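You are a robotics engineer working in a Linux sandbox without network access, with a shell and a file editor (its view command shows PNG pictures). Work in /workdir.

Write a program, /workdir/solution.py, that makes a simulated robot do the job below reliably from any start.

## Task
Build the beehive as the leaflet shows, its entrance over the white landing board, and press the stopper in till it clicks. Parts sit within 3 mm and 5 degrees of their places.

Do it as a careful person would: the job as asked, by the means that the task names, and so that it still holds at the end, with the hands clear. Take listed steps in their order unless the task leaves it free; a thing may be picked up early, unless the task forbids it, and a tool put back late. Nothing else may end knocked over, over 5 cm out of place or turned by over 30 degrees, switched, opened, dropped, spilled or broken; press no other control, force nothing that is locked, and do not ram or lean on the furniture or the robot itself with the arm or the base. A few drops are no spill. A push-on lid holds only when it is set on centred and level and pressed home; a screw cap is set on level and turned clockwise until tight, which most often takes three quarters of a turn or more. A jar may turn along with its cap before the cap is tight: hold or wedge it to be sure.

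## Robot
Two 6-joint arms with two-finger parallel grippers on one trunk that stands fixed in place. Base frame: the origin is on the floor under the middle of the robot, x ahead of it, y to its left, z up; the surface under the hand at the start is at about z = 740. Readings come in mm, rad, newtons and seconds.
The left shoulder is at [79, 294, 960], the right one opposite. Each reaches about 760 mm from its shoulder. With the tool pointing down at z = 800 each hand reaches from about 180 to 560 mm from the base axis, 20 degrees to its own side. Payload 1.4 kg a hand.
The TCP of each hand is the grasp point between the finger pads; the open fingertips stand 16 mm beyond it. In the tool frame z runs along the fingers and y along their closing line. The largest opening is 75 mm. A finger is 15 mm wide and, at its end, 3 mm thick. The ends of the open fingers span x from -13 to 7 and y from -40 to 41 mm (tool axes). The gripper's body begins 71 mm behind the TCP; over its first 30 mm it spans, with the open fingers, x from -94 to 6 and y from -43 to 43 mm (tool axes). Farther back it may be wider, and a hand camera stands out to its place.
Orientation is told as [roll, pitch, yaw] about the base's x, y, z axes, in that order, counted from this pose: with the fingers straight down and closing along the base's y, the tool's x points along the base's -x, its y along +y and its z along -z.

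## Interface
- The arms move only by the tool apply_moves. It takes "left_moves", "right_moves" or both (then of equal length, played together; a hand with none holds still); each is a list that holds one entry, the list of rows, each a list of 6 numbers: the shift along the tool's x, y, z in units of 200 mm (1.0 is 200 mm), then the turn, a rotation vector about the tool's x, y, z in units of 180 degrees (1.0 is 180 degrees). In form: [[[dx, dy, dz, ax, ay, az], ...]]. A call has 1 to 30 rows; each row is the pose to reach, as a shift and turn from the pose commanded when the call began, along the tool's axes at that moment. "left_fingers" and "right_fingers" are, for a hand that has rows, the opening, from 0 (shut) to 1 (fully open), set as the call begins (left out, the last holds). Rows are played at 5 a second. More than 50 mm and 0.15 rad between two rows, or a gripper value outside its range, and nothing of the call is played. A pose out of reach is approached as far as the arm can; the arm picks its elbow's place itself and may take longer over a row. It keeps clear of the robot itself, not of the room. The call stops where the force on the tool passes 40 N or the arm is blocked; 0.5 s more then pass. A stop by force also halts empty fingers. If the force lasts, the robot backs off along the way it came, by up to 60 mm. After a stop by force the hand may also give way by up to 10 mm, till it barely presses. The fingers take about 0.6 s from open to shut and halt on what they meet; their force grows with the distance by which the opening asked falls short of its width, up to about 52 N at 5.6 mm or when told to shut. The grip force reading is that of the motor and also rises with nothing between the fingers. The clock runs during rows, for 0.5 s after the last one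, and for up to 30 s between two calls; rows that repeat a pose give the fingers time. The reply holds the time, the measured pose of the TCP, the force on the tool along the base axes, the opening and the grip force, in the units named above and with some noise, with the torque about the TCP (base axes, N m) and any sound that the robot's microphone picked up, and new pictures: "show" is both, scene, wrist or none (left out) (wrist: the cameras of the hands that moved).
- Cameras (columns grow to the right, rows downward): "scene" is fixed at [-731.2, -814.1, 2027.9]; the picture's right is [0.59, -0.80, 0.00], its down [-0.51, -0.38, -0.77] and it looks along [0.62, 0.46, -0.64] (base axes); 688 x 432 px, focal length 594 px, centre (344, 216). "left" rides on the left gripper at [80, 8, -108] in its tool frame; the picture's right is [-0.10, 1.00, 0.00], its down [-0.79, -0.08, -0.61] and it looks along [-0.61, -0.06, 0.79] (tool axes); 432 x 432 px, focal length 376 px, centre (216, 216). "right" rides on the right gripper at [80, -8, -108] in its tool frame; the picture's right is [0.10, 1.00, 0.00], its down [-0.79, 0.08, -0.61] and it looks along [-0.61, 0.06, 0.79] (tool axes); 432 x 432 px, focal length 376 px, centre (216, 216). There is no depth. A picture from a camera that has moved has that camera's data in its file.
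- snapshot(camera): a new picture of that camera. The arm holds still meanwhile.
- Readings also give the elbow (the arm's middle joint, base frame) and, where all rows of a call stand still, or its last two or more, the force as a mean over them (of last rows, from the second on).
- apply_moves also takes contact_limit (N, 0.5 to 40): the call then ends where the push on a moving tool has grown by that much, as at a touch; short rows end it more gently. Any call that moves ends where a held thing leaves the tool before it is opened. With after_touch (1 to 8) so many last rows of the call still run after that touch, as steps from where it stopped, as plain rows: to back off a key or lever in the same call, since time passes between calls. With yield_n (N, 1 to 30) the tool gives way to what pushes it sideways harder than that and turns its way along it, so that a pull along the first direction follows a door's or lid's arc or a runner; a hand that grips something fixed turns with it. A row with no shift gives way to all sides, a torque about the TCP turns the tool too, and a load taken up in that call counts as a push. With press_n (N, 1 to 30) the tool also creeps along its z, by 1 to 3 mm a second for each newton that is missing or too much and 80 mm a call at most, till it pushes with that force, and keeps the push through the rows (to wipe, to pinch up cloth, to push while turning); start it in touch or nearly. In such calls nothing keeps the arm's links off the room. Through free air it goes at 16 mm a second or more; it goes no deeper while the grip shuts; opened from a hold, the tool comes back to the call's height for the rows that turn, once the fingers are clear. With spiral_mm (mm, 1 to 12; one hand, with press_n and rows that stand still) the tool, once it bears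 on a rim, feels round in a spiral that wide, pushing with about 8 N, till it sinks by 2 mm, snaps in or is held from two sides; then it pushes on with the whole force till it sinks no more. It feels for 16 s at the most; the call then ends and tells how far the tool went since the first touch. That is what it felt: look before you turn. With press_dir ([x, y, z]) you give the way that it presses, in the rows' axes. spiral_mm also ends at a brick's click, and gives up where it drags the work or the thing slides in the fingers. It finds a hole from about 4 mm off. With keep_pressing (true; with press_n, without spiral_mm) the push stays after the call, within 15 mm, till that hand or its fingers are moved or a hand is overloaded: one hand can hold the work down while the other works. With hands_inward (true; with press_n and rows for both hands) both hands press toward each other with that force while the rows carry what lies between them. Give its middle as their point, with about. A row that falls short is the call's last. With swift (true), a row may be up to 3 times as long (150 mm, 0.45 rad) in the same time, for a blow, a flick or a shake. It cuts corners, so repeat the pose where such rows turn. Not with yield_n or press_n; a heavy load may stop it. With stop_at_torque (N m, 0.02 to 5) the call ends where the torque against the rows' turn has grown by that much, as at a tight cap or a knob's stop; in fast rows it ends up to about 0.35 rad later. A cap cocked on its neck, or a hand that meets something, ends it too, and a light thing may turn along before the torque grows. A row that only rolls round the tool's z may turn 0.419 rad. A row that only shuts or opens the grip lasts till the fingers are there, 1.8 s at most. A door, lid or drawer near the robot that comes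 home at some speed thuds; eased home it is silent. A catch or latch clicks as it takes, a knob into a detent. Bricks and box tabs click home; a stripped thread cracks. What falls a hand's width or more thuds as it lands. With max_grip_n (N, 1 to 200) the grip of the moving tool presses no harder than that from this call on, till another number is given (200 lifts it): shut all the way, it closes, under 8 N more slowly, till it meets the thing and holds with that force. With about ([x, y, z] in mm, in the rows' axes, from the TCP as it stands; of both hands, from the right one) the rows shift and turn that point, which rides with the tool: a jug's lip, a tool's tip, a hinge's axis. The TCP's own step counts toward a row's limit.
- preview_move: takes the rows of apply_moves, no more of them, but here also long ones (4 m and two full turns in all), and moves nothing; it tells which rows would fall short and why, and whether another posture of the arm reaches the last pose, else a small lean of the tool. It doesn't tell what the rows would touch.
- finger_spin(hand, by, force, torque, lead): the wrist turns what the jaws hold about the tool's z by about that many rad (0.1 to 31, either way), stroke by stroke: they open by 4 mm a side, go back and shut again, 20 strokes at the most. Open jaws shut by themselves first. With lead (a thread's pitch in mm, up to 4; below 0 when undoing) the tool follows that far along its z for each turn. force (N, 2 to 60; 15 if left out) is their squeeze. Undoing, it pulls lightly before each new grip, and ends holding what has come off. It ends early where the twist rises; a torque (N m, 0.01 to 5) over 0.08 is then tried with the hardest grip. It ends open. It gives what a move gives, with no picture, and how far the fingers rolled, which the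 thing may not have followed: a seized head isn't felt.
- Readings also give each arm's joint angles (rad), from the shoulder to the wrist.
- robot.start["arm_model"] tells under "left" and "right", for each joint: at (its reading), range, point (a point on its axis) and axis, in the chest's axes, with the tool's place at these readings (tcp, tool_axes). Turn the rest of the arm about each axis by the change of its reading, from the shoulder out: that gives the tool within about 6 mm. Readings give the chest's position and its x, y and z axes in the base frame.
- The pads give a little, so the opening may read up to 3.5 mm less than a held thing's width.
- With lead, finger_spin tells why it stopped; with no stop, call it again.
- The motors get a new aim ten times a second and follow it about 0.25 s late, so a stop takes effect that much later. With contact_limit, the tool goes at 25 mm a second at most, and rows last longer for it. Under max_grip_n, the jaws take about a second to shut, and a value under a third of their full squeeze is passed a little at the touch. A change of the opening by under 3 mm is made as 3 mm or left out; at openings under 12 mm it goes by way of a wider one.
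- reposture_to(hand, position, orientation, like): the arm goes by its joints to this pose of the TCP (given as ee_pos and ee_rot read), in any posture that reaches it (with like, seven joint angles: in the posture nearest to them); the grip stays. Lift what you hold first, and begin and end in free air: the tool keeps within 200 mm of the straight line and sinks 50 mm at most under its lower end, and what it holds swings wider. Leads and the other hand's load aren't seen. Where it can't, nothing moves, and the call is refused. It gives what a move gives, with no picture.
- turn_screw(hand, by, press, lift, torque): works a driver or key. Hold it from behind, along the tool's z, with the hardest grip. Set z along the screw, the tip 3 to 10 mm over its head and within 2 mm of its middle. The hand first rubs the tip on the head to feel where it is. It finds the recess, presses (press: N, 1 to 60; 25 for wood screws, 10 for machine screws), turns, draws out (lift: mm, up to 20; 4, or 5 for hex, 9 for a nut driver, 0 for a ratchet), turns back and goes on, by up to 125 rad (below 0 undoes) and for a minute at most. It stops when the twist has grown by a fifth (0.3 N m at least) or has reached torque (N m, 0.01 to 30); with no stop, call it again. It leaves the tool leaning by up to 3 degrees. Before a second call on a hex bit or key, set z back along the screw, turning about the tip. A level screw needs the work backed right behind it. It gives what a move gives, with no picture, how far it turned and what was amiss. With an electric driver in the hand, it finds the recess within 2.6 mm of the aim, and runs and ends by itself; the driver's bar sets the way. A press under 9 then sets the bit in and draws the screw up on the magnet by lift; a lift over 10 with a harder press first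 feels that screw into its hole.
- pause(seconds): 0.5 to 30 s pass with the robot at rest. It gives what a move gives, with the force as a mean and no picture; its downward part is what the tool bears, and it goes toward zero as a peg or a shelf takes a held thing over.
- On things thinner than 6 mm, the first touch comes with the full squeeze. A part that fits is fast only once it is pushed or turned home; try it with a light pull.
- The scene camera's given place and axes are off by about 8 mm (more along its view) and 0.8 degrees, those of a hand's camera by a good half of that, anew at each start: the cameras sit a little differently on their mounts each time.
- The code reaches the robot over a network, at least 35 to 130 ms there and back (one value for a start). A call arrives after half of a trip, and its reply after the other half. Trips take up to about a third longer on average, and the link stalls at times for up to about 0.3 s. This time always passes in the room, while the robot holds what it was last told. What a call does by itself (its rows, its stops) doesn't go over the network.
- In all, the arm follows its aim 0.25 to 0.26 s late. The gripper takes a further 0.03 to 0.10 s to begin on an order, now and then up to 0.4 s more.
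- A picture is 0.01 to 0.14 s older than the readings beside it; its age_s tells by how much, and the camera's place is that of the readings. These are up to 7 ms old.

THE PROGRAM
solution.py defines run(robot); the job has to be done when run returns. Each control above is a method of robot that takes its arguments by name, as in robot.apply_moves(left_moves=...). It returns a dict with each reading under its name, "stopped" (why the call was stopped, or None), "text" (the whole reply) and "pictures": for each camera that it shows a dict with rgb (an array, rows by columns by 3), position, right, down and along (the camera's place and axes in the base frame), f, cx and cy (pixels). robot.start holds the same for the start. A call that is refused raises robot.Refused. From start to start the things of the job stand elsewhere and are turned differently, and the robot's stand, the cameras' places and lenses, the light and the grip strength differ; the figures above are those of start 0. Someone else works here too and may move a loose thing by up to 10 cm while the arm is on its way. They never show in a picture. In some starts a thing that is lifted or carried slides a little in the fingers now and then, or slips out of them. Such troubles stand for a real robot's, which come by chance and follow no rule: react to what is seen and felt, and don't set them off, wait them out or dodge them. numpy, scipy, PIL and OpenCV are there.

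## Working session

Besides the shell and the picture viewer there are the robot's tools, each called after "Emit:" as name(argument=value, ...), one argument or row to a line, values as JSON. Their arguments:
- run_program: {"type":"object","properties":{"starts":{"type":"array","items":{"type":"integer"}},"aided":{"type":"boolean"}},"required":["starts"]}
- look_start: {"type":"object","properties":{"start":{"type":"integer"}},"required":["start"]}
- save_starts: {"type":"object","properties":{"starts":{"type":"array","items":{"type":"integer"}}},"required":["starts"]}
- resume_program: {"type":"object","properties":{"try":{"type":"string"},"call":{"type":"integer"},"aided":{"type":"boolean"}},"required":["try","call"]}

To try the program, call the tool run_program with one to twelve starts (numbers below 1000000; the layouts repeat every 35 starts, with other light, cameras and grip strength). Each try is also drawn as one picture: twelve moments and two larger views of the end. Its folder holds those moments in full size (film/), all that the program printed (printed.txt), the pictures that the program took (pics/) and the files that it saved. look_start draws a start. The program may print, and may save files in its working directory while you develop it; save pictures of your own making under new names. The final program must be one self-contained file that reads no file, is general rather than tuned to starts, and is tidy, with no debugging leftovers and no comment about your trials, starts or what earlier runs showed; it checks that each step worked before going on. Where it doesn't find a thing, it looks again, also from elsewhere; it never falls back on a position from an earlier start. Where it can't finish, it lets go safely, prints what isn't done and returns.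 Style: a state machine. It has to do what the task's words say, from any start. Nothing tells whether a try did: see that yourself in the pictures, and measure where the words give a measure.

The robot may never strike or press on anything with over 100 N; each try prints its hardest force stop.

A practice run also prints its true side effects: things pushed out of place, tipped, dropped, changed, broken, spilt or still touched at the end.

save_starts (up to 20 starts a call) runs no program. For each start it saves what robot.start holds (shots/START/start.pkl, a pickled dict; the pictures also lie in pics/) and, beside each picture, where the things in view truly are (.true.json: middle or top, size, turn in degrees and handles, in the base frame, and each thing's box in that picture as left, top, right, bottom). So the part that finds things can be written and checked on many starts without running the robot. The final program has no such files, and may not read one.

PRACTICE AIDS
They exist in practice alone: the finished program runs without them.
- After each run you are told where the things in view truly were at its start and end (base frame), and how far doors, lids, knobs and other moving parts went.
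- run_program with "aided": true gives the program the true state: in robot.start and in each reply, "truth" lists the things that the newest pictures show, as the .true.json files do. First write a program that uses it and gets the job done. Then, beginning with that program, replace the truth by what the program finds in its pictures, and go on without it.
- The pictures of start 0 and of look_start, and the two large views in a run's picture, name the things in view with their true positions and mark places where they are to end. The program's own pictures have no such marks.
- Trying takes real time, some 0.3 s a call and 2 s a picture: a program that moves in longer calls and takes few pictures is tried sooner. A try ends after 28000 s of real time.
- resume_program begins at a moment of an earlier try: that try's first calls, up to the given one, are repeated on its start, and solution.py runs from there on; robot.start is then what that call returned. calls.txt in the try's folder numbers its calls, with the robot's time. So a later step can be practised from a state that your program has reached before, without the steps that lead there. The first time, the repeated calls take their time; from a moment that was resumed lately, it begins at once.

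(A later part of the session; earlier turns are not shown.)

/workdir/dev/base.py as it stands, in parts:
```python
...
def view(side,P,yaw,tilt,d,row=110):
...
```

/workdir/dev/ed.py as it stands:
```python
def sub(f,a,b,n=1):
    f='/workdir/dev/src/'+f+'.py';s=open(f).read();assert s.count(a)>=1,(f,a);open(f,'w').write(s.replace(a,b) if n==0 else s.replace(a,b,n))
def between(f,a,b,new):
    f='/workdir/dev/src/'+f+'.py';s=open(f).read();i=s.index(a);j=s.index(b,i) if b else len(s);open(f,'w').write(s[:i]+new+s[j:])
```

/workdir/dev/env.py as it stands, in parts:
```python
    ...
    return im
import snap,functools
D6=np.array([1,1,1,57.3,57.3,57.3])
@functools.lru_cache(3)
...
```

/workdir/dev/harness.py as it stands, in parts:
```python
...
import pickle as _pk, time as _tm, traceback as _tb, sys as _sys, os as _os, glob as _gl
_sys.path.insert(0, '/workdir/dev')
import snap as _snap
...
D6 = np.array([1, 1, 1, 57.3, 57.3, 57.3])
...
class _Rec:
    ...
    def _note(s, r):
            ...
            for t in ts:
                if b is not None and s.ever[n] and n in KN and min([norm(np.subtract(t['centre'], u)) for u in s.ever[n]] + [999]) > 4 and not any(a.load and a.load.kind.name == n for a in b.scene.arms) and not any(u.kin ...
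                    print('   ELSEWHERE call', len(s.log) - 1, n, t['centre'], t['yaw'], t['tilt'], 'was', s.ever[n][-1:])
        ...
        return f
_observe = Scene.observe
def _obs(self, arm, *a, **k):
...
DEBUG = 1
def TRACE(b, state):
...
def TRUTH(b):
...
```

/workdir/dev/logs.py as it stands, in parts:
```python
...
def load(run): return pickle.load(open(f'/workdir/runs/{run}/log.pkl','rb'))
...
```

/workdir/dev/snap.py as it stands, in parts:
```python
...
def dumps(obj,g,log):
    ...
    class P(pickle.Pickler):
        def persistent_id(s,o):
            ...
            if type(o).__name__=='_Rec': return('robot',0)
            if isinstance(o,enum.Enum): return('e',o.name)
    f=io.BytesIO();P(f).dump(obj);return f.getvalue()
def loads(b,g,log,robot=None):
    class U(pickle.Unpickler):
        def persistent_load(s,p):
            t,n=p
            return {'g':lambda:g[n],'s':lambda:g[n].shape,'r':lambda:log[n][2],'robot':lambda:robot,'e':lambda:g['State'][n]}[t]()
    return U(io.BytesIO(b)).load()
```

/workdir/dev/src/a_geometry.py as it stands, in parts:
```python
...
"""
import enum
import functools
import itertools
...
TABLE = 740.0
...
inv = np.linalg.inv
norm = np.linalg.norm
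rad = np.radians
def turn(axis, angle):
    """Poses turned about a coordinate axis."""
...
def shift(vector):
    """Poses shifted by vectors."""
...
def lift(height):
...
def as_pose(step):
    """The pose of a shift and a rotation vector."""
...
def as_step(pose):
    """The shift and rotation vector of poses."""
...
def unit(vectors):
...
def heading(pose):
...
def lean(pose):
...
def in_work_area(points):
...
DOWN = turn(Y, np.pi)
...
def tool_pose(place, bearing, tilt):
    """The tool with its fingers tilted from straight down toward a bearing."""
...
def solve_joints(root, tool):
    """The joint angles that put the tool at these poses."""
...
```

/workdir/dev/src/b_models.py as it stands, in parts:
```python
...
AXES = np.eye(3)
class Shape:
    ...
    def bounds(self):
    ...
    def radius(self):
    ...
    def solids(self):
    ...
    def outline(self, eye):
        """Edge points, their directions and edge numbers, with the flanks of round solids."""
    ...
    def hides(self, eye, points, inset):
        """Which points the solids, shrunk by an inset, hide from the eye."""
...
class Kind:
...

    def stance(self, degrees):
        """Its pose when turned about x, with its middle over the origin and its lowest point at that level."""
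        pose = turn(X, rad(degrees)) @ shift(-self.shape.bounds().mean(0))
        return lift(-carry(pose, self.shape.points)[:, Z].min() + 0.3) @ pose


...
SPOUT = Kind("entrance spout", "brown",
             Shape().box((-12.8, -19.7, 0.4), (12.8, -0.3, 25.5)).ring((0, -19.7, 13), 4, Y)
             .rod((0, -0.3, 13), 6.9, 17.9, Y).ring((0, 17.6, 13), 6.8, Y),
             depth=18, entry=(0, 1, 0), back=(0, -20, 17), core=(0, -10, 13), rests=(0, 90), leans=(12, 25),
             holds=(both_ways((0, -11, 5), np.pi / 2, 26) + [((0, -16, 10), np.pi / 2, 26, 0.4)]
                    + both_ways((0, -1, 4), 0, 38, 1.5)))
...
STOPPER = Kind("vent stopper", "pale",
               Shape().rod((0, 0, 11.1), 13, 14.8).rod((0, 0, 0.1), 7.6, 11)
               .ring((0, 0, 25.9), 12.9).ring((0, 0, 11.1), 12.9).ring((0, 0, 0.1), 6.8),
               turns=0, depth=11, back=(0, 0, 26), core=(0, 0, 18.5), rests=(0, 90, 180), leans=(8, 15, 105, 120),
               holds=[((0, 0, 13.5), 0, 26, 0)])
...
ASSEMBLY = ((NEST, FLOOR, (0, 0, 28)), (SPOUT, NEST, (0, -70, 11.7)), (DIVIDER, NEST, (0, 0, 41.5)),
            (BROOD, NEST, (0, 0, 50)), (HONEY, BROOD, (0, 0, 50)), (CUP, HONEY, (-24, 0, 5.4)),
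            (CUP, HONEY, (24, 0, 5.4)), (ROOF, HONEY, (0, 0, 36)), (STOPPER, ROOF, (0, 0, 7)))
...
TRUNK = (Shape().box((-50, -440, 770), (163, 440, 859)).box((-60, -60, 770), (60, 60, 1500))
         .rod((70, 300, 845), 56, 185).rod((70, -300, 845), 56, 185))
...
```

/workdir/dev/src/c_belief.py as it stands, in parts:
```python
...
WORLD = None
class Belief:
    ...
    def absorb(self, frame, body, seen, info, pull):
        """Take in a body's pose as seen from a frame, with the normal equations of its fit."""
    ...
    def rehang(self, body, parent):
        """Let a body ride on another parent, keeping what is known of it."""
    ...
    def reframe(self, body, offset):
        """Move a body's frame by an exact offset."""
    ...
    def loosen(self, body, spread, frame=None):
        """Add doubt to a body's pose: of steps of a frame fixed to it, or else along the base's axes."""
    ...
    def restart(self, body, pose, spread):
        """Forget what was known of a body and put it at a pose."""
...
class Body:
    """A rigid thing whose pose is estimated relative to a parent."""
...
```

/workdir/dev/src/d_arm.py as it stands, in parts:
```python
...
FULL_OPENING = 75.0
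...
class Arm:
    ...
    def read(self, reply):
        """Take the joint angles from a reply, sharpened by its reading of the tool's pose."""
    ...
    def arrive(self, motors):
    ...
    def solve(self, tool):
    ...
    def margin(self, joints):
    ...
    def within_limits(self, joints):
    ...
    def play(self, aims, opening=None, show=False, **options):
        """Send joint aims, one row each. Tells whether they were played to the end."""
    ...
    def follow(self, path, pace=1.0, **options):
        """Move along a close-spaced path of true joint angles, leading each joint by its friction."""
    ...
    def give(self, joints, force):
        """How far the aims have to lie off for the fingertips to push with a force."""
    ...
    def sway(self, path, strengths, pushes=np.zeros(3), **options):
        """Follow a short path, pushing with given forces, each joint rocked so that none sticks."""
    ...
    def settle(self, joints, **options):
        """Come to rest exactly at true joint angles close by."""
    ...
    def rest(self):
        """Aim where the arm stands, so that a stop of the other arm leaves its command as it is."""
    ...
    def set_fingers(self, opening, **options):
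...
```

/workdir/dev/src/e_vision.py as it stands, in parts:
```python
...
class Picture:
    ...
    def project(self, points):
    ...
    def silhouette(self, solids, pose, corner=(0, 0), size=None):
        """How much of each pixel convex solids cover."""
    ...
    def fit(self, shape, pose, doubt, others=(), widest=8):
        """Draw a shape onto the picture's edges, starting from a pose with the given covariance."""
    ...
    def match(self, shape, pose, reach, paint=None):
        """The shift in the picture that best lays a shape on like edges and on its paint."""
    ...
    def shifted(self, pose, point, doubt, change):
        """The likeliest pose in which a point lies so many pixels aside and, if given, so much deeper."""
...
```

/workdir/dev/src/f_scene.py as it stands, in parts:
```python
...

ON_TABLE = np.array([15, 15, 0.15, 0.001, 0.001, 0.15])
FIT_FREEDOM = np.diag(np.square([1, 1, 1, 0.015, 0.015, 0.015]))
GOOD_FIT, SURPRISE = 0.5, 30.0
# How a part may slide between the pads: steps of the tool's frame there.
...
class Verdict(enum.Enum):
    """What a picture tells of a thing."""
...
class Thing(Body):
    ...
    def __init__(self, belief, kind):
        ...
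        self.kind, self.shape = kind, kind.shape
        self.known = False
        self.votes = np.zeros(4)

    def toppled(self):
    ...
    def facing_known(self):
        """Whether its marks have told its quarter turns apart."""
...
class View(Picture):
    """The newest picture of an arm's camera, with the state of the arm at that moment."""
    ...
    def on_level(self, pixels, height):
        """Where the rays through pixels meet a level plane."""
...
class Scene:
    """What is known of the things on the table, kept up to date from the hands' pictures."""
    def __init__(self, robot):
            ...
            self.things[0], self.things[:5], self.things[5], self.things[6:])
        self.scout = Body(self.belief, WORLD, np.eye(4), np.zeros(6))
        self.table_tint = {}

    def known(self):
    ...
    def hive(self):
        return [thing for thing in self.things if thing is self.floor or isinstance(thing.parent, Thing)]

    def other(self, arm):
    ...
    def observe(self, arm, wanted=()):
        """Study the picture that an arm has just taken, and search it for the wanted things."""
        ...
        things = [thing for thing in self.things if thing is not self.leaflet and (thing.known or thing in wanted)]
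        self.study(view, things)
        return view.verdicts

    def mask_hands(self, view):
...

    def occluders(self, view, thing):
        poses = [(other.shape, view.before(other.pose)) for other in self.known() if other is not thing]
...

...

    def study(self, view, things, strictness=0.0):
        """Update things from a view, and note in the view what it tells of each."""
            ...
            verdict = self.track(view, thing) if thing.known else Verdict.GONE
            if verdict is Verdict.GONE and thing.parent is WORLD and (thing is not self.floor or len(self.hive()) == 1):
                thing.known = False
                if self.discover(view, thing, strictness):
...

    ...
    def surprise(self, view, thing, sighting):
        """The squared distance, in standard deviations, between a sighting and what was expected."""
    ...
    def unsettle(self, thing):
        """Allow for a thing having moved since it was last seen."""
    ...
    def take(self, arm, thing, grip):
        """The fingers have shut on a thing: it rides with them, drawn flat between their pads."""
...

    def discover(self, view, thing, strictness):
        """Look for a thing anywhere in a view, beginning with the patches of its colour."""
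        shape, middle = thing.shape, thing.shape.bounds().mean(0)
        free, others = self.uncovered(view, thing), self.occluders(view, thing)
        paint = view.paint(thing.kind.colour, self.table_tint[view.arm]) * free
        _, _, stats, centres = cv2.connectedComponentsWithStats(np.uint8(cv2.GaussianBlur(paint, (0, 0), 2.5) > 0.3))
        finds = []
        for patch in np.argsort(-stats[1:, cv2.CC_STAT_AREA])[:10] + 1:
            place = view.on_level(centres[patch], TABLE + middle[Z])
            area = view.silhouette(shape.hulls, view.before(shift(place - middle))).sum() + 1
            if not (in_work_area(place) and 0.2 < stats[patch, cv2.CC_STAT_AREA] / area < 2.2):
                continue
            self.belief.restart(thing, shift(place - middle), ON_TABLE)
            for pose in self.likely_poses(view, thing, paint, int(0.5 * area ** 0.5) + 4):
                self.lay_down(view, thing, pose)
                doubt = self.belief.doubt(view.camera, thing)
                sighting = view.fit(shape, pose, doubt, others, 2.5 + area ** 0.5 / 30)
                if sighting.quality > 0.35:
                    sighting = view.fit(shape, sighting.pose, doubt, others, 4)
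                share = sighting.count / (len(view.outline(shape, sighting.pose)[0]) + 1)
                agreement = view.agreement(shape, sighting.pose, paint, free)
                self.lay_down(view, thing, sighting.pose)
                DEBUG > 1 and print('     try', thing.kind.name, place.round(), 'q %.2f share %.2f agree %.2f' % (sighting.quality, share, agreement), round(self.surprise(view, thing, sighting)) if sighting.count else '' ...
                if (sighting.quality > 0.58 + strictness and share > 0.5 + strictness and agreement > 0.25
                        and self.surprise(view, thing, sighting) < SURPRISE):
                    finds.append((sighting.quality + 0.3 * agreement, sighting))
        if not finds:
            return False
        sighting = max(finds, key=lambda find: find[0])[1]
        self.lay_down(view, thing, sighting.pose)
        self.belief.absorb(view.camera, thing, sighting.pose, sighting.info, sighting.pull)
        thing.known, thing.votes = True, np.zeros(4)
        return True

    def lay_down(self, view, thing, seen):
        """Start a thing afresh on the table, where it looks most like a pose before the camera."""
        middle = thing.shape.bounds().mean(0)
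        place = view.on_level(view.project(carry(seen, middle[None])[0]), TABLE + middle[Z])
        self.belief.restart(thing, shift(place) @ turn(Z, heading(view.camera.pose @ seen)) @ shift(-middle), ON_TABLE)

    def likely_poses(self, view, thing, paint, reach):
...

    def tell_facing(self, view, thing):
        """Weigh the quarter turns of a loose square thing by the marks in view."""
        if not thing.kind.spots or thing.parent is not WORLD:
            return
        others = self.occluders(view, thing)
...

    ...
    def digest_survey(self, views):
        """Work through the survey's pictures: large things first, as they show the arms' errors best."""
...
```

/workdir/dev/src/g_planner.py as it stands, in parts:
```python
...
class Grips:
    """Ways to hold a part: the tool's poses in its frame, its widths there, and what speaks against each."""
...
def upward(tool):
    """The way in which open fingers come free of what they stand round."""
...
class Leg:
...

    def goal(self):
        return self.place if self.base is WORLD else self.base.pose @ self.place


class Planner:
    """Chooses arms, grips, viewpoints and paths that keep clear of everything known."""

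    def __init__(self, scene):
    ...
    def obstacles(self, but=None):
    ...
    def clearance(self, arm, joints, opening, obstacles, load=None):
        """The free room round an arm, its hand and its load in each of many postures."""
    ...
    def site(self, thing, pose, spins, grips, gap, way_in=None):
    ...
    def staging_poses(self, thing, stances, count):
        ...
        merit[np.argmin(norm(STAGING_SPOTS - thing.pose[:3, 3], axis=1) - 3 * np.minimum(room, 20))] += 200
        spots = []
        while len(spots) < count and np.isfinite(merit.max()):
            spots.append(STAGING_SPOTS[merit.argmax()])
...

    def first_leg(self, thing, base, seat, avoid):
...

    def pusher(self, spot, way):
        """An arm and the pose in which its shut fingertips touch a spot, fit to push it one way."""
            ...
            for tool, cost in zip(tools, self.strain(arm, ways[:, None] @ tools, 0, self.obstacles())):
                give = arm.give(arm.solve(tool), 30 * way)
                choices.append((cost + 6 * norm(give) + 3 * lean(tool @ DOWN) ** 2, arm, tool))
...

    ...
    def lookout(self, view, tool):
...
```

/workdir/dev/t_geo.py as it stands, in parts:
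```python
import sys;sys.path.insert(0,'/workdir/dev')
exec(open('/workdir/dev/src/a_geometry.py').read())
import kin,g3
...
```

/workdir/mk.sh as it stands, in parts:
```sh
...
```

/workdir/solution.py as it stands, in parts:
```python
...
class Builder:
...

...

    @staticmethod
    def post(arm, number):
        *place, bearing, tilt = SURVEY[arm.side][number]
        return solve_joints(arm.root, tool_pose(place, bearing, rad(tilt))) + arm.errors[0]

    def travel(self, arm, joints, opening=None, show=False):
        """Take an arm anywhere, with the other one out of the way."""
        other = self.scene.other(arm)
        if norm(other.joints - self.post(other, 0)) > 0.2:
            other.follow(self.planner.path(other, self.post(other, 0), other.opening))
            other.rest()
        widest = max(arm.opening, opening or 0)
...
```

```bash
cd /workdir/dev; cat > /tmp/e1.py <<'EOF'
import sys; sys.path.insert(0,'/workdir/dev')
from ed import *
sub('b_models','''        """Its pose when turned about x, with its middle over the origin and its lowest point at that level."""
        pose = turn(X, rad(degrees)) @ shift(-self.shape.bounds().mean(0))
        return lift(-carry(pose, self.shape.points)[:, Z].min() + 0.3) @ pose
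''','''        """Its pose on the level of the origin, with its middle over it, when tipped about a level axis."""
        pose = turn(Z, axis) @ turn(X, rad(degrees)) @ turn(Z, -axis) @ shift(-self.shape.bounds().mean(0))
        return lift(self.shape.points[:, Z].min() - carry(pose, self.shape.points)[:, Z].min()) @ pose
''')
sub('b_models','def stance(self, degrees):','def stance(self, degrees, axis=0.0):')
sub('f_scene','''ON_TABLE = np.array([15, 15, 0.15, 0.001, 0.001, 0.15])
''','''ON_TABLE = np.array([15, 15, 0.15, 0.001, 0.001, 0.15])
ANYHOW = np.array([15, 15, 12, 0.12, 0.12, 0.15])
''')
sub('f_scene','''        self.known = False
        self.votes = np.zeros(4)
''','''        self.known = self.seated = self.fallen = False
        self.votes = np.zeros(4)
''')
sub('f_scene','''        self.scout = Body(self.belief, WORLD, np.eye(4), np.zeros(6))
''','''        self.floor.seated = True
''')
sub('f_scene','''        return [thing for thing in self.things if thing is self.floor or isinstance(thing.parent, Thing)]
''','''        return [thing for thing in self.things if thing.seated]

    def top(self):
        """The uppermost large part of the hive so far."""
        return [thing for thing in self.large if thing.seated][-1]
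''')
sub('f_scene','''        self.study(view, things)
        return view.verdicts
''','''        self.study(view, things)
        return view
''')
sub('f_scene','''            if verdict is Verdict.GONE and thing.parent is WORLD and (thing is not self.floor or len(self.hive()) == 1):
''','''            if verdict is Verdict.GONE and (thing is self.top() or thing.parent is WORLD and not thing.seated):
''')
between('f_scene','    def discover(self','    def tell_facing(','''    def discover(self, view, thing, strictness):
        """Look for a thing anywhere in a view, beginning with the patches of its colour."""
        root = self.floor if thing.seated else thing
        last, finds = root.pose, []
        free = self.uncovered(view, thing, self.hive() * thing.seated)
        paint = view.paint(thing.kind.colour, self.table_tint[view.arm]) * free
        _, _, stats, centres = cv2.connectedComponentsWithStats(np.uint8(cv2.GaussianBlur(paint, (0, 0), 2.5) > 0.3))
        patches = np.argsort(-stats[1:, cv2.CC_STAT_AREA])[:10] + 1
        for (stances, spread), patch in itertools.product(self.ways_to_lie(thing), patches):
            self.lay_down(view, thing, centres[patch], stances[0], spread * [1, 1, 1, 1, 1, 0])
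            area = view.silhouette(thing.shape.hulls, view.before(thing.pose)).sum() + 1
            if not (in_work_area(thing.pose[:3, 3]) and 0.2 < stats[patch, cv2.CC_STAT_AREA] / area < 2.2):
                continue
            for pose, stance in self.likely_poses(view, thing, stances, paint, int(0.5 * area ** 0.5) + 4):
                merit, sighting = self.verify(view, thing, pose, stance, spread, paint, free, strictness)
                if merit:
                    finds.append((merit - 0.1 * (spread is ANYHOW), sighting, stance, spread))
        if not finds:
            self.belief.restart(root, last, ON_TABLE)
            return False
        _, sighting, stance, spread = max(finds, key=lambda find: find[0])
        self.lay_like(view, thing, sighting.pose, stance, spread)
        self.belief.absorb(view.camera, thing, sighting.pose, sighting.info, sighting.pull)
        thing.known = True
        if thing is root:
            thing.votes = np.zeros(4)
        return True

    def ways_to_lie(self, thing):
        """Groups of poses about the vertical through the origin in which a thing may lie, each with its doubt."""
        kind = thing.kind

        def turned(level, stances, count):
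            return np.array([lift(level) @ turn(Z, rad(10 * step)) @ stance
                             for stance in stances for step in range(count)])

        upright = turned(TABLE, [kind.stance(0)], 36 // kind.turns if kind.turns else 1)
        if thing.seated and thing is not self.floor:
            return [(turned(thing.pose[Z, 3], [turn(Z, heading(thing.pose) - rad(40))], 9), ON_TABLE)]
        if not thing.fallen:
            return [(upright, ON_TABLE)]
        if kind.core is None:
            leaning = [kind.stance(0)] + [kind.stance(16, axis) for axis in rad(np.arange(0, 360, 45))]
            return [(upright, ON_TABLE)] + [(turned(level, leaning, len(upright)), ANYHOW)
                                            for level in {TABLE, max(TABLE, round(thing.pose[Z, 3], -1))}]
        lying = [turned(TABLE, [kind.stance(rest)], 36 if kind.turns or rest % 180 else 1) for rest in kind.rests]
        return [(stances, ON_TABLE) for stances in lying]

    def lay_down(self, view, thing, pixel, stance, spread):
        """Start a thing afresh in a stance, with its middle at a pixel; the hive goes with a seated one."""
        middle = carry(stance, thing.shape.bounds()).mean(0)
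        pose, root = shift(view.on_level(pixel, middle[Z]) - middle) @ stance, self.floor if thing.seated else thing
        self.belief.restart(root, pose @ inv(thing.pose) @ root.pose, spread)

    def lay_like(self, view, thing, seen, stance, spread):
        """Start a thing afresh in a stance, placed and turned like a pose before the camera."""
        self.lay_down(view, thing, view.project(carry(seen, thing.shape.bounds()).mean(0)),
                      turn(Z, heading(view.camera.pose @ seen @ inv(stance))) @ stance, spread)

    def likely_poses(self, view, thing, stances, paint, reach):
        """The few stances and distances in which a thing that lies in the first stance matches the picture best."""
        middle, trials = thing.shape.bounds().mean(0), []
        pose, doubt = view.before(thing.pose), self.belief.doubt(view.camera, thing)
        step = 2 * (thing.pose[Z, :3] @ doubt[:3, :3] @ thing.pose[Z, :3]) ** 0.5
        for deeper in (-step, 0, step) if step * reach > pose[Z, 3] else (0,):
            placed = view.shifted(pose, middle, doubt, [0, 0, deeper])
            trials += [(*view.match(thing.shape, placed @ inv(stances[0]) @ stance, reach, paint), placed, stance)
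                       for stance in stances]
        return [(view.shifted(placed, middle, doubt, offset) @ inv(stances[0]) @ stance, stance)
                for offset, _, placed, stance in sorted(trials, key=lambda trial: -trial[1])[:4 + len(trials) // 100]]

    def verify(self, view, thing, pose, stance, spread, paint, free, strictness):
        """Fit a thing from a likely pose. Gives the merit of that find, 0 if it isn't the thing, and the fit."""
        shape = thing.shape
        self.lay_like(view, thing, pose, stance, spread)
        doubt, others = self.belief.doubt(view.camera, thing), self.occluders(view, thing)
        sighting = view.fit(shape, pose, doubt, others, 2.5 + view.silhouette(shape.hulls, pose).sum() ** 0.5 / 30)
        if sighting.quality > 0.35:
            sighting = view.fit(shape, sighting.pose, doubt, others, 4)
        share = sighting.count / (len(view.outline(shape, sighting.pose)[0]) + 1)
        agreement = view.agreement(shape, sighting.pose, paint, free)
        self.lay_like(view, thing, sighting.pose, stance, spread)
        DEBUG > 1 and print('     try', thing.kind.name, thing.pose[:3, 3].round(), 'lean %.0f' % np.degrees(lean(thing.pose)), 'q %.2f n %d share %.2f agree %.2f' % (sighting.quality, sighting.count, share, agreement), round(self.surprise(view, thing, sighting)) if sighting.count else '')
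        found = (sighting.quality > 0.58 + strictness and share > 0.5 + strictness and agreement > 0.25
                 and self.surprise(view, thing, sighting) < SURPRISE)
        return found * (sighting.quality + 0.3 * agreement), sighting

''')
between('f_scene','    def occluders(','    def study(','''    def occluders(self, view, thing, but=()):
        poses = [(other.shape, view.before(other.pose)) for other in self.known() if other not in (thing, *but)]
        return ([(shape, pose) for shape, pose in poses if norm(pose[:2, 3]) < pose[Z, 3] + 2 * shape.radius()]
                + [(TRUNK, view.before(np.eye(4)))])

    def uncovered(self, view, thing, but=()):
        """The pixels that no hand and no other known thing covers."""
        cover = np.float32(view.blocked)
        for shape, pose in self.occluders(view, thing, but):
            cover += view.silhouette(shape.solids(), pose)
        return cv2.dilate(cover, np.ones((3, 3))) == 0

''')
sub('f_scene','''        if not thing.kind.spots or thing.parent is not WORLD:
''','''        if not thing.kind.spots or thing.parent is not WORLD or thing.seated and thing is not self.top():
''')

sub('g_planner','''    def goal(self):
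        return self.place if self.base is WORLD else self.base.pose @ self.place
''','''    def goal(self):
        return self.place if self.base is WORLD else self.base.pose @ self.place

    def way(self, kind):
        """The direction in which a part enters its place."""
        return -AXES[Z] if self.base is WORLD else self.goal()[:3, :3] @ kind.entry
''')
sub('g_planner','''    def pusher(self''','''    def allows(self, leg):
        """Whether the held part can reach the leg's goal as it now lies in the fingers."""
        arm, part = leg.arm, leg.arm.load
        backs = np.outer([0, -part.kind.depth - 4], leg.way(part.kind))
        joints = arm.solve(shift(backs) @ leg.goal() @ inv(part.local))
        room = self.clearance(arm, joints, arm.opening, self.obstacles(part))
        DEBUG and print('  allows margin %.2f room %.1f' % (arm.margin(joints).min(), room.min()))
        return arm.margin(joints).min() > 0.025 and room.min() > -5

    def parking(self, leg):
        """A leg that puts the held part down wherever it can as it now lies in the fingers."""
        part, hand = leg.arm.load, self.scene.arms.index(leg.arm)
        grips = Grips(inv(part.local)[None], np.array([leg.width]), np.zeros(1))
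        choices = []
        for place in self.staging_poses(part, part.kind.rests, 12):
            costs, spins = self.site(part, place, part.kind.spins(), grips, OPEN_GAP)
            cost = min(costs[hand, 0], 50) + norm(place[:2, 3] - part.pose[:2, 3]) / 300 + 3 * lean(place)
            choices.append((cost, place @ spins[hand, 0]))
        return Leg(leg.arm, grips.poses[0], leg.width, WORLD, min(choices, key=lambda choice: choice[0])[1], leg.choice)

    def pusher(self''')
sub('g_planner','''        spots = []
        while len(spots) < count and np.isfinite(merit.max()):''','''        merit[room.argmax()] = max(merit[room.argmax()], -200)
        spots = []
        while len(spots) < count and np.isfinite(merit.max()):''')
EOF
python3 /tmp/e1.py
cat > src/h_task.py <<'EOF'

# ---------------------------------------------------------------- the job

# Where each hand looks over the table: x, y, z, bearing, tilt in degrees. The first is its place of rest.
SURVEY = {
    "left": ((215, 520, 985, 0.2, 0), (320, 540, 1005, 0.15, 8), (370, 340, 1005, 0, 8),
             (235, 340, 985, 0, -3), (235, 110, 985, -0.1, -3), (350, 110, 1005, -0.1, 8)),
    "right": ((225, -430, 985, 0, -2), (370, -430, 1005, 0, 8), (370, -250, 1005, 0, 8),
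              (235, -250, 985, 0, -3), (225, -80, 985, 0.15, -2), (330, -70, 1005, 0.1, 8)),
}
# Offsets of the tries to find a seat's mouth: along the camera's view, where it is least sure, and across.
FEELS = np.array([(0, 0), (0, 0), (-1.7, 0), (1.7, 0), (0, 1.5), (0, -1.5), (-3.2, 0), (3.2, 0)])
PRESS_FORCES = {SPOUT: (4.5,), STOPPER: (12, 18, 23, 27, 31, 35)}
SEAT_PLAY = np.array([0.6, 0.6, 0.15, 0.002, 0.002, 0.007])


class State(enum.Enum):
    SURVEY = "survey"
    CHOOSE = "choose"
    FIND = "find"
    EXAMINE = "examine"
    APPROACH = "approach"
    GRASP = "grasp"
    CARRY = "carry"
    ALIGN = "align"
    INSERT = "insert"
    PARK = "park"
    RELEASE = "release"
    CHECK = "check"
    PRESS = "press"
    LOST = "lost"
    FINISH = "finish"


# How often one step may come to these states. The hands are empty in all of them.
PATIENCE = {State.FIND: 5, State.EXAMINE: 10, State.APPROACH: 14, State.PRESS: 5}


class Builder:
    """The state machine. Each state is a method that returns the next one."""

    def __init__(self, robot):
        self.scene = Scene(robot)
        self.belief, self.planner = self.scene.belief, Planner(self.scene)
        self.part = self.leg = self.view = None
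        self.begin_step()

    def run(self, state=State.SURVEY):
        while state is not None:
            DEBUG and TRACE(self, state)
            self.visits[state] += 1
            if self.visits[state] > PATIENCE.get(state, np.inf):
                state = State.FINISH
            state = getattr(self, state.value)()

    def begin_step(self):
        self.visits, self.feels = collections.Counter(), 0
        self.grips_tried, self.eyes_tried = [], []

    def steps_left(self):
        return ASSEMBLY[len(self.scene.hive()) - 1:]

    # ---- moves

    @staticmethod
    def post(arm, number):
        *place, bearing, tilt = SURVEY[arm.side][number]
        return solve_joints(arm.root, tool_pose(place, bearing, rad(tilt))) + arm.errors[0]

    def travel(self, arm, joints, opening=None, show=False):
        """Take an arm anywhere, with the other one out of the way. Tells whether it got there."""
        other, joints = self.scene.other(arm), arm.within_limits(joints)
        if norm(other.joints - self.post(other, 0)) > 0.2:
            other.follow(self.planner.path(other, self.post(other, 0), other.opening))
            other.rest()
        for _ in range(2):
            path = self.planner.path(arm, joints, max(arm.opening, opening or 0))
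            arm.follow(path, 0.7 if arm.load else 1.0, opening=opening, show=show)
            if arm.load and not self.holding():
                break
            if norm(arm.joints - joints) < 0.12:
                return True
        return False

    @staticmethod
    def line(arm, tool, count=12):
        """Joint angles along the straight way from where the tool is to a pose."""
        step = as_step(inv(arm.pose) @ tool)
        tools = np.array([arm.pose @ as_pose(share * step) for share in np.linspace(0, 1, count + 1)[1:]])
        return arm.within_limits(arm.solve(tools))

    def reach(self, arm, tool, tolerance=np.inf):
        """Go straight to a pose close by and come to rest there."""
        path = self.line(arm, tool)
        arm.follow(path, 0.35)
        for _ in range(3):
            arm.settle(path[-1], show=True)
            if norm(arm.pose[:3, 3] - tool[:3, 3]) < tolerance:
                break

    def withdraw(self, arm):
        """Draw the fingers up and away, and look at what they leave."""
        arm.follow(self.line(arm, shift(HOVER * upward(arm.pose)) @ arm.pose), 0.35, show=True)
        return self.look(arm)

    def look(self, arm):
        """Study the arm's newest picture. Gives what it tells of the part in hand or in question."""
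        if arm.side not in arm.reply["pictures"]:
            arm.play([arm.aim], show=True)
        if arm.side not in arm.reply["pictures"]:
            return Verdict.HIDDEN
        self.view = self.scene.observe(arm, [self.part, self.scene.top()])
        return self.view.verdicts[self.part]

    def look_at(self, distance, merit=None):
        """Look at where the part is, or was, from a side not yet tried."""
        target = carry(self.part.pose, self.part.shape.bounds()).mean(0)
        arm, joints = self.planner.viewpoint(target, distance, merit, self.eyes_tried)
        if arm is None:
            return Verdict.HIDDEN
        self.travel(arm, joints, FULL_OPENING, show=True)
        self.eyes_tried.append(arm.camera.pose[:3, 3])
        return self.look(arm)

    def holding(self):
        return abs(self.leg.arm.opening - self.leg.width + 1) < 5

    def depth(self):
        """How far the part has to travel into the place that it is bound for."""
        return 0 if self.leg.base is WORLD else self.part.kind.depth

    def misplacement(self, goal):
        """The part's shift and turn from a pose, leaving out a turn that makes no difference."""
        gap = inv(goal) @ self.part.pose
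        turns = self.part.kind.turns
        spare = np.round(heading(gap) * turns / (2 * np.pi)) * 2 * np.pi / turns if turns else heading(gap)
        return as_step(gap @ turn(Z, -spare))

    def shortfall(self):
        """How far the part still has to go into its seat."""
        return -self.misplacement(self.leg.goal())[:3] @ self.part.kind.entry

    def tool_for(self, back):
        """The tool's pose that holds the part so far back from its goal."""
        return shift(-back * self.leg.way(self.part.kind)) @ self.leg.goal() @ inv(self.part.local)

    def ease(self, back, force, aside=np.zeros(3), hold=6, **options):
        """Take the part to so far back from its goal with rocking joints, and then push it on."""
        arm, tool = self.leg.arm, shift(aside) @ self.tool_for(back)
        path = self.line(arm, tool, 3 + int(norm(tool[:3, 3] - arm.pose[:3, 3]) / 3))
        pushes = np.r_[np.zeros(len(path)), np.minimum(np.arange(1, hold + 4) / hold, 1)]
        arm.sway(np.vstack([path, [path[-1]] * (hold + 3)]), [1.7] * (len(path) + hold) + [1.3, 0.8, 0],
                 np.outer(pushes, force * self.leg.way(self.part.kind)), **options)

    # ---- states

    def survey(self):
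        """Look over the whole table with both hands."""
        views = []
        for arm in self.scene.arms[::-1]:
            for number, post in enumerate(SURVEY[arm.side]):
                self.travel(arm, self.post(arm, number), FULL_OPENING if post[-1] > 5 else 0, show=True)
                if arm.side in arm.reply["pictures"]:
                    views.append(View(arm))
        present = [(arm.motors, arm.sense) for arm in self.scene.arms]
        self.scene.digest_survey(views)
        for arm, (motors, arm.sense) in zip(self.scene.arms, present):
            arm.arrive(motors)
        return State.CHOOSE

    def choose(self):
        """Pick the next part and plan how to carry it."""
        if not self.steps_left():
            return State.FINISH
        kind, taker, seat = self.steps_left()[0]
        parts = [thing for thing in self.scene.things if thing.kind is kind and not thing.seated]
        for self.part in (self.scene.top(), max(parts, key=lambda thing: thing.known)):
            if not self.part.known:
                return State.FIND
            if not self.part.facing_known():
                return State.EXAMINE
        base = next(thing for thing in self.scene.hive() if thing.kind is taker)
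        self.leg = self.planner.first_leg(self.part, base, shift(seat), self.grips_tried)
        if self.leg is None:
            self.part.known = False
            return State.FIND
        DEBUG and print(self.leg.arm.side, 'tilt %.0f' % np.degrees(TILTS[self.leg.choice[1] % len(TILTS)]), 'hold', self.leg.choice[1] // len(TILTS), 'to', 'seat' if self.leg.base else self.leg.place[:2, 3])
        return State.APPROACH

    def find(self):
        """Look round where the part last was, then over the whole table."""
        part, attempt = self.part, self.visits[State.FIND]
        for distance in (300, 330, 250) if part.pose[Z, 3] > 0 else ():
            if self.look_at(distance) is Verdict.SEEN:
                self.eyes_tried = []
                return State.CHOOSE
        for arm in sorted(self.scene.arms, key=lambda arm: (arm.hand > 0) == (part in self.scene.small)):
            for number in range(len(SURVEY[arm.side])):
                aside = np.array([0.15, 0, 0, 0, 0, 0]) * (-1) ** attempt
                self.travel(arm, self.post(arm, number) + aside, FULL_OPENING * (attempt % 2), show=True)
                if self.look(arm) is Verdict.SEEN:
                    return State.CHOOSE
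        part.fallen = not part.seated
        return State.CHOOSE

    def examine(self):
        """Look at a part from where its pegs and its ends show."""
        def ends_on(eye):
            return 3 * abs(unit(carry(inv(self.part.pose), eye[None])[0])[Y])

        self.look_at(260, ends_on)
        return State.CHOOSE

    def approach(self):
        """Bring the open fingers round the part, making sure at each stop that it is still there."""
        arm, part, grip = self.leg.arm, self.part, self.leg.grip
        before, up, confirmed = part.pose, upward(part.pose @ grip), False
        clear = min(((carry(before, part.shape.points) - (before @ grip)[:3, 3]) @ up).max() + 24, HOVER)
        if not self.travel(arm, arm.solve(shift(HOVER * up) @ before @ grip), self.leg.width + OPEN_GAP, show=True):
            self.grips_tried.append(self.leg.choice)
            return State.CHOOSE
        for height in (clear, 0):
            verdict = self.look(arm)
            moved = as_step(inv(before) @ part.pose)
            DEBUG and print('  seen', verdict.name, moved * D6)
            if not part.known or norm(moved[:3]) > 12 or part.kind.turns and abs(moved[5]) > 0.2:
                return State.CHOOSE
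            confirmed = verdict is Verdict.SEEN or confirmed and verdict is Verdict.HIDDEN
            if not (height or confirmed):
                self.grips_tried.append(self.leg.choice)
                part.known = False
                return State.FIND
            if not part.kind.turns:
                self.belief.reframe(part, turn(Z, -moved[5]))
            self.reach(arm, shift(height * up) @ part.pose @ grip, np.inf if height else 2.2)
        return State.GRASP

    def grasp(self):
        """Shut the fingers, lift the part and see how it lies in them."""
        arm, part, grip = self.leg.arm, self.part, self.leg.grip
        verdict = self.look(arm)
        between = part.known and norm((part.pose @ grip)[:3, 3] - arm.pose[:3, 3]) < 6
        DEBUG and print('  off grip', verdict.name, as_step(inv(part.pose @ grip) @ arm.pose) * D6)
        if between:
            arm.set_fingers(0)
        if not (between and self.holding()):
            self.grips_tried.append(self.leg.choice)
            arm.set_fingers(self.leg.width + OPEN_GAP)
            self.scene.unsettle(part)
            self.withdraw(arm)
            return State.CHOOSE
        self.scene.take(arm, part, grip)
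        DEBUG and setattr(self, 'local', part.local)
        arm.follow(self.line(arm, lift(35) @ arm.pose), 0.3, show=True)
        if not self.holding():
            return State.LOST
        verdict, self.feels = self.look(arm), 0
        DEBUG and print('  in hand', verdict.name, arm.opening, as_step(part.local @ inv(self.local)) * D6)
        return State.PARK if verdict is Verdict.AMISS and self.visits[State.PARK] < 2 else State.CARRY

    def carry(self):
        """Take the part over its goal, and see that the hive is still where it was."""
        arm, scene = self.leg.arm, self.scene
        tool = lift(30) @ self.tool_for(self.depth() + 8)
        if self.leg.base is not WORLD:
            tool = self.planner.lookout(self.view, tool)
        arrived = self.travel(arm, arm.solve(tool), show=True)
        if not self.holding():
            return State.LOST
        goal, verdict = self.leg.goal(), self.look(arm)
        DEBUG and print('  carried', arrived, verdict.name, [self.view.verdicts[t].name[0] for t in scene.hive()], as_step(inv(goal) @ self.leg.goal()) * D6)
        if self.leg.base is WORLD:
            return State.ALIGN
        if not any(self.view.verdicts.get(thing) is Verdict.SEEN for thing in scene.hive()):
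            scene.top().known &= self.visits[State.PARK] > 1
        if not (arrived and scene.top().known and scene.top().facing_known() and self.planner.allows(self.leg)):
            return State.PARK
        if norm(self.leg.goal()[:3, 3] - goal[:3, 3]) > 15:
            return State.CARRY
        arm.follow(self.line(arm, lift(20) @ self.tool_for(self.depth() + 8)), 0.5)
        return State.ALIGN

    def align(self):
        """Hold the part just short of its seat, and measure it and the hive in one picture."""
        arm, kind, back = self.leg.arm, self.part.kind, self.depth() + (6 if self.leg.base is WORLD else 4)
        rise = self.planner.rise_to_see(arm, self.tool_for(back))
        arm.follow(self.line(arm, lift(rise) @ self.tool_for(back)), 0.3)
        for _ in range(4):
            arm.settle(arm.within_limits(arm.solve(lift(rise) @ self.tool_for(back))), show=True)
            if not self.holding():
                return State.LOST
            verdict = self.look(arm)
            error = self.misplacement(lift(rise) @ self.leg.goal())
            DEBUG and print('  align', rise or '', verdict.name[0], self.leg.base and self.view.verdicts[self.leg.base].name[0], error * D6, '+-', np.sqrt(np.diag(self.belief.doubt(self.leg.base, self.part)))[:3], TRUTH(self))
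            if self.leg.base is WORLD:
                return State.INSERT
            if not self.scene.top().known:
                return State.PARK
            if norm(np.cross(error[:3], kind.entry)) < 2.5 and norm(error[3:]) < 0.02:
                break
            if norm(error[:3]) > back + 8 or norm(error[3:]) > 0.08:
                arm.follow(self.line(arm, lift(rise + 12) @ self.tool_for(back + 4)), 0.3)
        if rise:
            arm.follow(self.line(arm, self.tool_for(back)), 0.2)
            arm.settle(arm.solve(self.tool_for(back)))
        return State.INSERT if self.planner.allows(self.leg) else State.PARK

    def insert(self):
        """Feel for the seat's mouth with a light push; once the part is in it, take it home."""
        arm, kind = self.leg.arm, self.part.kind
        if self.leg.base is WORLD:
            self.ease(-1, 2 + 10 * kind.mass, hold=2)
            return State.RELEASE
        force, way = 4.0 if kind.entry[Z] else 2.0, self.leg.way(kind)
        across = unit(np.cross(way, arm.pose[:3, 3] - arm.camera.pose[:3, 3]))
        self.ease(kind.depth - 3, force, FEELS[self.feels] @ np.array([np.cross(across, way), across]))
        DEBUG and print('  mouth', self.misplacement(self.leg.goal()) * D6, TRUTH(self))
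        if self.holding() and self.shortfall() < kind.depth - 3:
            self.ease(0 if kind.entry[Z] else -2, max(force, 3) + 10 * kind.mass, hold=3, show=True)
            self.look(arm)
            DEBUG and print('  home', self.misplacement(self.leg.goal()) * D6, TRUTH(self))
            if self.holding() and self.shortfall() < (3 if kind.back is None else kind.depth / 2):
                return State.RELEASE
        if not self.holding():
            return State.LOST
        self.feels += 1
        return State.ALIGN if self.feels < len(FEELS) else State.PARK

    def park(self):
        """Put the held part down on the table, to take it anew."""
        arm = self.leg.arm
        if self.shortfall() < self.depth() + 6 and norm(self.misplacement(self.leg.goal())[:3]) < 30:
            arm.follow(self.line(arm, shift(-self.depth() * self.leg.way(self.part.kind)) @ arm.pose), 0.3)
        self.grips_tried.append(self.leg.choice)
        self.leg = self.planner.parking(self.leg)
        return State.CARRY

    def release(self):
        """Let go of the part without dragging it."""
        arm, part = self.leg.arm, self.part
        self.belief.rehang(part, self.leg.base)
        arm.load = None
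        arm.arrive(arm.motors)
        arm.sway([arm.joints] * 4, [1.2, 1.0, 0.6, 0])
        arm.set_fingers(self.leg.width + RELEASE_GAP)
        if self.leg.base is WORLD:
            gap = part.pose @ inv(self.leg.place)
            pose = turn(Z, heading(gap)) @ self.leg.place
            pose[:2, 3] = part.pose[:2, 3]
            self.belief.restart(part, pose, ON_TABLE / [5, 5, 1, 1, 1, 3])
            part.known = np.degrees(lean(pose)).round() in part.kind.rests
            part.fallen = lean(pose) > 0.01
        else:
            self.belief.loosen(part, [1, 1, 1.5, 0.02, 0.02, 0.02])
        self.withdraw(arm)
        return State.CHOOSE if self.leg.base is WORLD else State.CHECK

    def check(self):
        """Measure the released part against its seat."""
        part, kind, leg = self.part, self.part.kind, self.leg
        verdicts = [self.view.verdicts.get(part)]
        while len(verdicts) < 4 and Verdict.SEEN not in verdicts:
            self.scene.unsettle(part)
            verdicts.append(self.look_at(240))
        error = self.misplacement(leg.goal())
        DEBUG and print('  check', [v.name[0] for v in verdicts], error * D6, TRUTH(self))
        if Verdict.SEEN not in verdicts and Verdict.GONE in verdicts:
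            return State.LOST
        aside = norm(np.cross(error[:3], kind.entry))
        if kind.back is None:
            if self.shortfall() > 3.5 or aside > 4 or norm(error[3:]) * part.shape.radius() > 5:
                self.belief.rehang(part, WORLD)
                part.fallen = True
                return State.CHOOSE
            self.belief.absorb(leg.base, part, part.local @ inv(as_pose(error)), np.diag(SEAT_PLAY ** -2), np.zeros(6))
        elif self.shortfall() > kind.depth - 3 or aside > 6:
            return State.LOST
        elif kind is STOPPER and not any(arm.clicked for arm in self.scene.arms):
            return State.PRESS
        elif kind is SPOUT and self.shortfall() > 1.5 + 0.4 * self.visits[State.PRESS]:
            return State.PRESS
        part.seated, part.fallen = True, False
        self.begin_step()
        for arm in self.scene.arms:
            arm.clicked = False
        return State.CHOOSE

    def press(self):
        """Push the part home with the shut fingertips; the stopper harder and harder, till it clicks."""
        part, way = self.part, self.leg.way(self.part.kind)

        def spot():
            return carry(part.pose, np.array([part.kind.back]))[0]

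        arm, tool = self.planner.pusher(spot(), way, max(PRESS_FORCES[part.kind]))
        if arm is None:
            return State.CHECK
        DEBUG and print('  pusher', arm.side, 'tilt %.0f' % np.degrees(lean(tool @ DOWN)))
        touch = shift(-spot()) @ tool
        if not self.travel(arm, arm.solve(shift(spot() - 15 * way + (0, 0, 30)) @ touch), 0, show=True):
            return State.CHECK
        self.look(arm)
        self.reach(arm, shift(spot() - 12 * way) @ touch)
        self.look(arm)
        self.reach(arm, shift(spot() - 3 * way) @ touch, 1.5)
        joints, pushed = arm.solve(shift(spot() + self.shortfall() * way) @ touch), 0
        for force in PRESS_FORCES[part.kind]:
            whole = arm.sway([joints] * 7, [1.0] * 6 + [0], np.outer(np.r_[np.linspace(pushed, force, 6), force], way))
            pushed = force * whole
            DEBUG and print('  press', force, as_step(inv(shift(spot()) @ touch) @ arm.pose) * D6, arm.reply[arm.side + '_ft_force'])
            if arm.clicked or not whole:
                break
        arm.sway([joints] * 8, [0] * 8, np.outer(np.linspace(pushed, 0, 8), way))
        arm.follow(self.line(arm, shift(spot() - 12 * way) @ touch), 0.3)
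        self.belief.loosen(part, 2 * abs(np.r_[way, 0, 0, 0]))
        self.withdraw(arm)
        return State.CHECK

    def lost(self):
        """The part has left the fingers or its seat: it has to be found again."""
        part, arm = self.part, self.leg.arm
        under = [carry(thing.pose, thing.shape.points)[:, Z].max() for thing in self.scene.large
                 if thing is not part and norm(thing.pose[:2, 3] - part.pose[:2, 3]) < 70]
        self.belief.restart(part, shift([*part.pose[:2, 3], max(under + [TABLE])]), ON_TABLE)
        arm.load, part.known, part.fallen = None, False, True
        arm.arrive(arm.motors)
        arm.set_fingers(self.leg.width + OPEN_GAP)
        self.withdraw(arm)
        return State.CHOOSE

    def finish(self):
        """Take the hands clear, and tell what is left undone."""
        for arm in self.scene.arms:
            self.travel(arm, self.post(arm, 0))
        for kind, _, _ in self.steps_left():
            print("Not done:", kind.name, "is not in its place.")
        return None


def run(robot):
    Builder(robot).run()
EOF
cat > /tmp/e2.py <<'EOF'
import sys; sys.path.insert(0,'/workdir/dev')
from ed import *
sub('a_geometry','import enum\n','import collections\nimport enum\n')
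sub('g_planner','def pusher(self, spot, way):','def pusher(self, spot, way, force):')
sub('g_planner','arm.give(arm.solve(tool), 30 * way)','arm.give(arm.solve(tool), force * way)')
sub('g_planner','''    def parking(self, leg):''','''    @staticmethod
    def rise_to_see(arm, tool):
        """How far a loaded hand has to rise from a pose for its camera to see the load past the trunk."""
        for rise in range(0, 40, 4):
            pose = lift(rise) @ tool
            points = carry(pose @ arm.load.local, arm.load.shape.points)
            if TRUNK.hides((pose @ arm.camera.local)[:3, 3], points, -2).mean() < 0.15:
                break
        return rise

    def parking(self, leg):''')
s=open('/workdir/dev/harness.py').read()
s=s.replace("not any(u.kind.name == n for u in b.seated[1:])","not any(u.kind.name == n for u in b.scene.hive()[1:])")
open('/workdir/dev/harness.py','w').write(s)
EOF
python3 /tmp/e2.py; cd /workdir; ./mk.sh; cat dev/t_scene.py; cat dev/t_look.py
```

```text
2109 solution.py
from env import *
import env,time
class R: pass
def replay(run,debug=False):
    L=load(run);r=R();r.start=L[0][2];sc=Scene(r);views=[];truth={}
    for n,k,rep in L:
        for t in rep.get('truth') or []:
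            l=truth.setdefault(t['name'],[])
            if not any(norm(np.subtract(t['centre'],u['centre']))<3 for u in l): l.append(t)
        if n=='start': continue
        for a in sc.arms:
            if a.side+'_moves' in k:
                m=a.motors;a.read(rep);a.sense=np.sign(a.motors-m)
                if a.side in (rep.get('pictures') or {}): views.append(View(a))
    env.DEBUG=2*debug;t=time.process_time();sc.digest_survey(views)
    out=[]
    for th in sc.things:
        nm={'honey jar':'sealed honey jar'}.get(th.kind.name,th.kind.name)
        if not th.known: out.append(nm[:5]+':LOST');continue
        if th is sc.leaflet:
            c=carry(th.pose,np.array([[0,0,148.]]))[0];out.append('leaf %s %.0f | %s'%(c.round(),np.degrees(heading(th.pose)),[(t['centre'],t['yaw']) for t in truth.get(nm,[])]));continue
        if nm not in truth: out.append(nm[:5]+':notruth%s'%th.pose[:2,3].round());continue
        T=min((truepose(t) for t in truth[nm]),key=lambda T:norm(T[:3,3]-th.pose[:3,3]))
        per=360/th.kind.turns if th.kind.turns else 1e-6
        d=th.pose[:2,3]-T[:2,3];out.append('%s(%.0f,%.0f,%.0f°)%s'%(nm.split()[-1][:3] if 'box' not in nm else nm[:3],d[0],d[1],(np.degrees(heading(th.pose)-heading(T))+per/2)%per-per/2,'' if th.facing_known() else '?'))
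    print(run,'%.0fs'%(time.process_time()-t),' '.join(out))
    return sc,views
if __name__=='__main__':
    for run in sys.argv[1:] or ['011_start%d'%s for s in(1,6,12,13,18,19,28,33)]:
        sc,views=replay(run,len(sys.argv)==2)
    if len(sys.argv)==2:
        ims=[]
        for v in views:
            v.recall();ims.append(draw(v,[(t.shape,v.before(t.pose)) for t in sc.known()],z=1))
        mont([cv2.resize(i,(333,333),interpolation=cv2.INTER_AREA) for i in ims],6,'m')
"""t_look.py RUN call... [-z zoom] [-c x,y,size] [-d]: replay looks and draw"""
from env import *
import env,argparse
p=argparse.ArgumentParser();p.add_argument('run');p.add_argument('calls',type=int,nargs='+');p.add_argument('-z',type=float,default=1.4);p.add_argument('-c',default='0,0,432');p.add_argument('-d',action='store_true');p.add_argument('-n',type=int,default=3);p.add_argument('-r',action='store_true')
A=p.parse_args();x,y,w=map(int,A.c.split(','));ims=[];labs=[];env.DEBUG=2*A.d
for i in A.calls:
    i=max(j for k,j in rundata(A.run)[1] if k=='look' and j<=i)
    b,arm,a=snapshot(A.run,'look',i);v=View(arm);ver=b.scene.observe(arm,*a);b.scene.mask_hands(v)
    print(i,{t.kind.name.split()[-2 if 'box' in t.kind.name else -1]:s for t,s in ver.items() if s is not None})
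    im=draw(v,[] if A.r else [(t.shape,v.before(t.pose)) for t in b.scene.known()],z=A.z,mask=not A.r);z=A.z
    ims.append(im[int(y*z):int(y*z)+int(w*z),int(x*z):int(x*z)+int(w*z)]);labs.append(str(i))
mont(ims,min(A.n,len(ims)),'m',labs)
```

```bash
cd /workdir/dev; python3 - <<'EOF'
from ed import *
sub('h_task','''        if norm(self.leg.goal()[:3, 3] - goal[:3, 3]) > 15:
''','''        if norm(self.leg.goal()[:3, 3] - goal[:3, 3]) > 15 and self.visits[State.CARRY] < 20:
''')
s=open('harness.py').read()
s=s.replace("_observe = Scene.observe","View.__getstate__ = lambda s: {k: (np.packbits(v) if k == 'blocked' else v) for k, v in s.__dict__.items() if k not in ('rgb', 'tint', 'grain')}\nView.__setstate__ = lambda s, d: s.__dict__.update(d, blocked=np.unpackbits(d['blocked']).reshape(432, 432) > 0)\n_observe = Scene.observe")
open('harness.py','w').write(s)
s=open('env.py').read()
s=s.replace("import snap,functools","import snap,functools\nView.__setstate__ = lambda s, d: s.__dict__.update(d, blocked=np.unpackbits(d['blocked']).reshape(432, 432) > 0)")
open('env.py','w').write(s)
s=open('t_look.py').read()
s=s.replace("ver=b.scene.observe(arm,*a)","ver=b.scene.observe(arm,*a).verdicts").replace(":s for t,s in ver.items() if s is not None}",":s.name for t,s in ver.items() if s.name!='HIDDEN'}")
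open('t_look.py','w').write(s)
s=open('snap.py').read()
s=s.replace("return('e',o.name)","return('e',(type(o).__name__,o.name))").replace("'e':lambda:g['State'][n]","'e':lambda:g['State'][n] if isinstance(n,str) else g[n[0]][n[1]]")
open('snap.py','w').write(s)
EOF
(python3 t_scene.py 011_start1 011_start6 011_start12 011_start13 & python3 t_scene.py 011_start18 011_start19 011_start28 011_start33; wait) 2>&1 | cut -c1-330; cd ..; ./mk.sh
```

```text
011_start18 8s flo(0,4,-179°)? yel(-3,3,1°)? gre(-1,5,-0°) blu(-3,3,1°) roo(2,3,0°) leaf [660. 122. 872.] -86 | [([683.0, 114.0, 873.0], -87.0)] jar(6,3,0°) seale:LOST hol(2,1,0°) div(-0,2,0°) spo(1,3,-0°) cup(2,0,0°) cup(2,1,0°) sto(2,3,0°)
011_start19 15s flo(3,2,-0°) yel(1,2,-1°)? gre(1,2,-0°) blu(2,2,-0°) roo(2,0,-0°) leaf [644.  82. 872.] -94 | [([670.0, 81.0, 873.0], -95.0)] seale:LOST seale:LOST hol(0,-0,-1°) div(-0,1,-0°) spo(2,2,-0°) cup(3,-2,0°) cup(1,3,-0°) sto(0,-1,-0°)
011_start28 12s flo(-2,5,1°) yel(-5,6,0°)? gre(-4,7,0°) blu(-7,6,0°) roo(-0,6,1°) leaf [700. 106. 872.] -94 | [([725.0, 96.0, 873.0], -95.0)] jar(22,97,0°) jar(1,8,0°) hol(2,5,0°) div(-1,4,1°) spo(0,3,0°) cup(4,5,0°) cup(5,7,0°) sto(-2,6,0°)
011_start33 10s flo(2,1,-0°)? yel(1,1,0°)? gre(1,2,-0°) blu(1,2,0°) roo(2,1,-0°) leaf [659.  89. 872.] -84 | [([681.0, 91.0, 873.0], -84.0)] jar(1,2,0°) seale:LOST hol(2,-0,0°) div(0,-1,1°) spo(3,-1,-0°) cup(2,-0,-0°) cup(1,-0,-0°) sto(1,-0,0°)
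011_start1 10s flo(0,2,0°) yel(-1,3,-0°)? gre(-1,3,-0°) blu(-2,3,0°) roo(0,1,1°) leaf [712. 163. 872.] -91 | [([734.0, 161.0, 873.0], -91.0)] jar(19,91,0°) jar(4,1,-0°) hol(-0,0,0°) div(-2,0,0°) spo(-1,2,0°) cup(1,1,-0°) cup(4,0,-0°) sto(-1,0,-0°)
011_start6 13s flo(-0,-0,0°) yel(-3,-0,-0°)? gre(-1,-1,-1°) blu(-2,-1,-0°) roo(1,-1,0°) leaf [758. 157. 872.] -87 | [] seale:notruth[ 828. -382.] seale:notruth[ 815. -473.] hol(1,-4,1°) div(-1,-3,-0°) spo(1,-4,0°) cup(2,-3,0°) cup(1,-3,0°) sto(2,-5,0°)
011_start12 12s flo(2,-0,-0°) yel(0,1,0°)? gre(1,0,0°) blu(2,1,-0°) roo(3,-2,-0°) leaf [699. 129. 872.] -88 | [([724.0, 132.0, 873.0], -89.0)] jar(19,86,-0°) jar(4,-5,-0°) hol(3,-3,-0°) div(1,-1,-0°) spo(1,-1,-1°) cup(5,-3,0°) cup(3,-2,-0°) sto(1,-2,0°)
011_start13 15s flo(1,2,-0°) yel(-0,3,0°)? gre(-0,3,0°) blu(-0,3,-1°) roo(0,2,-0°) leaf [711.  -2. 872.] -86 | [([733.0, 0.0, 873.0], -86.0)] seale:notruth[ 758. -520.] seale:notruth[ 773. -430.] hol(-1,0,-0°) div(-1,0,-0°) spo(-0,0,1°) cup(-0,1,0°) cup(1,0,0°) sto(-1,1,0°)
2111 solution.py
```

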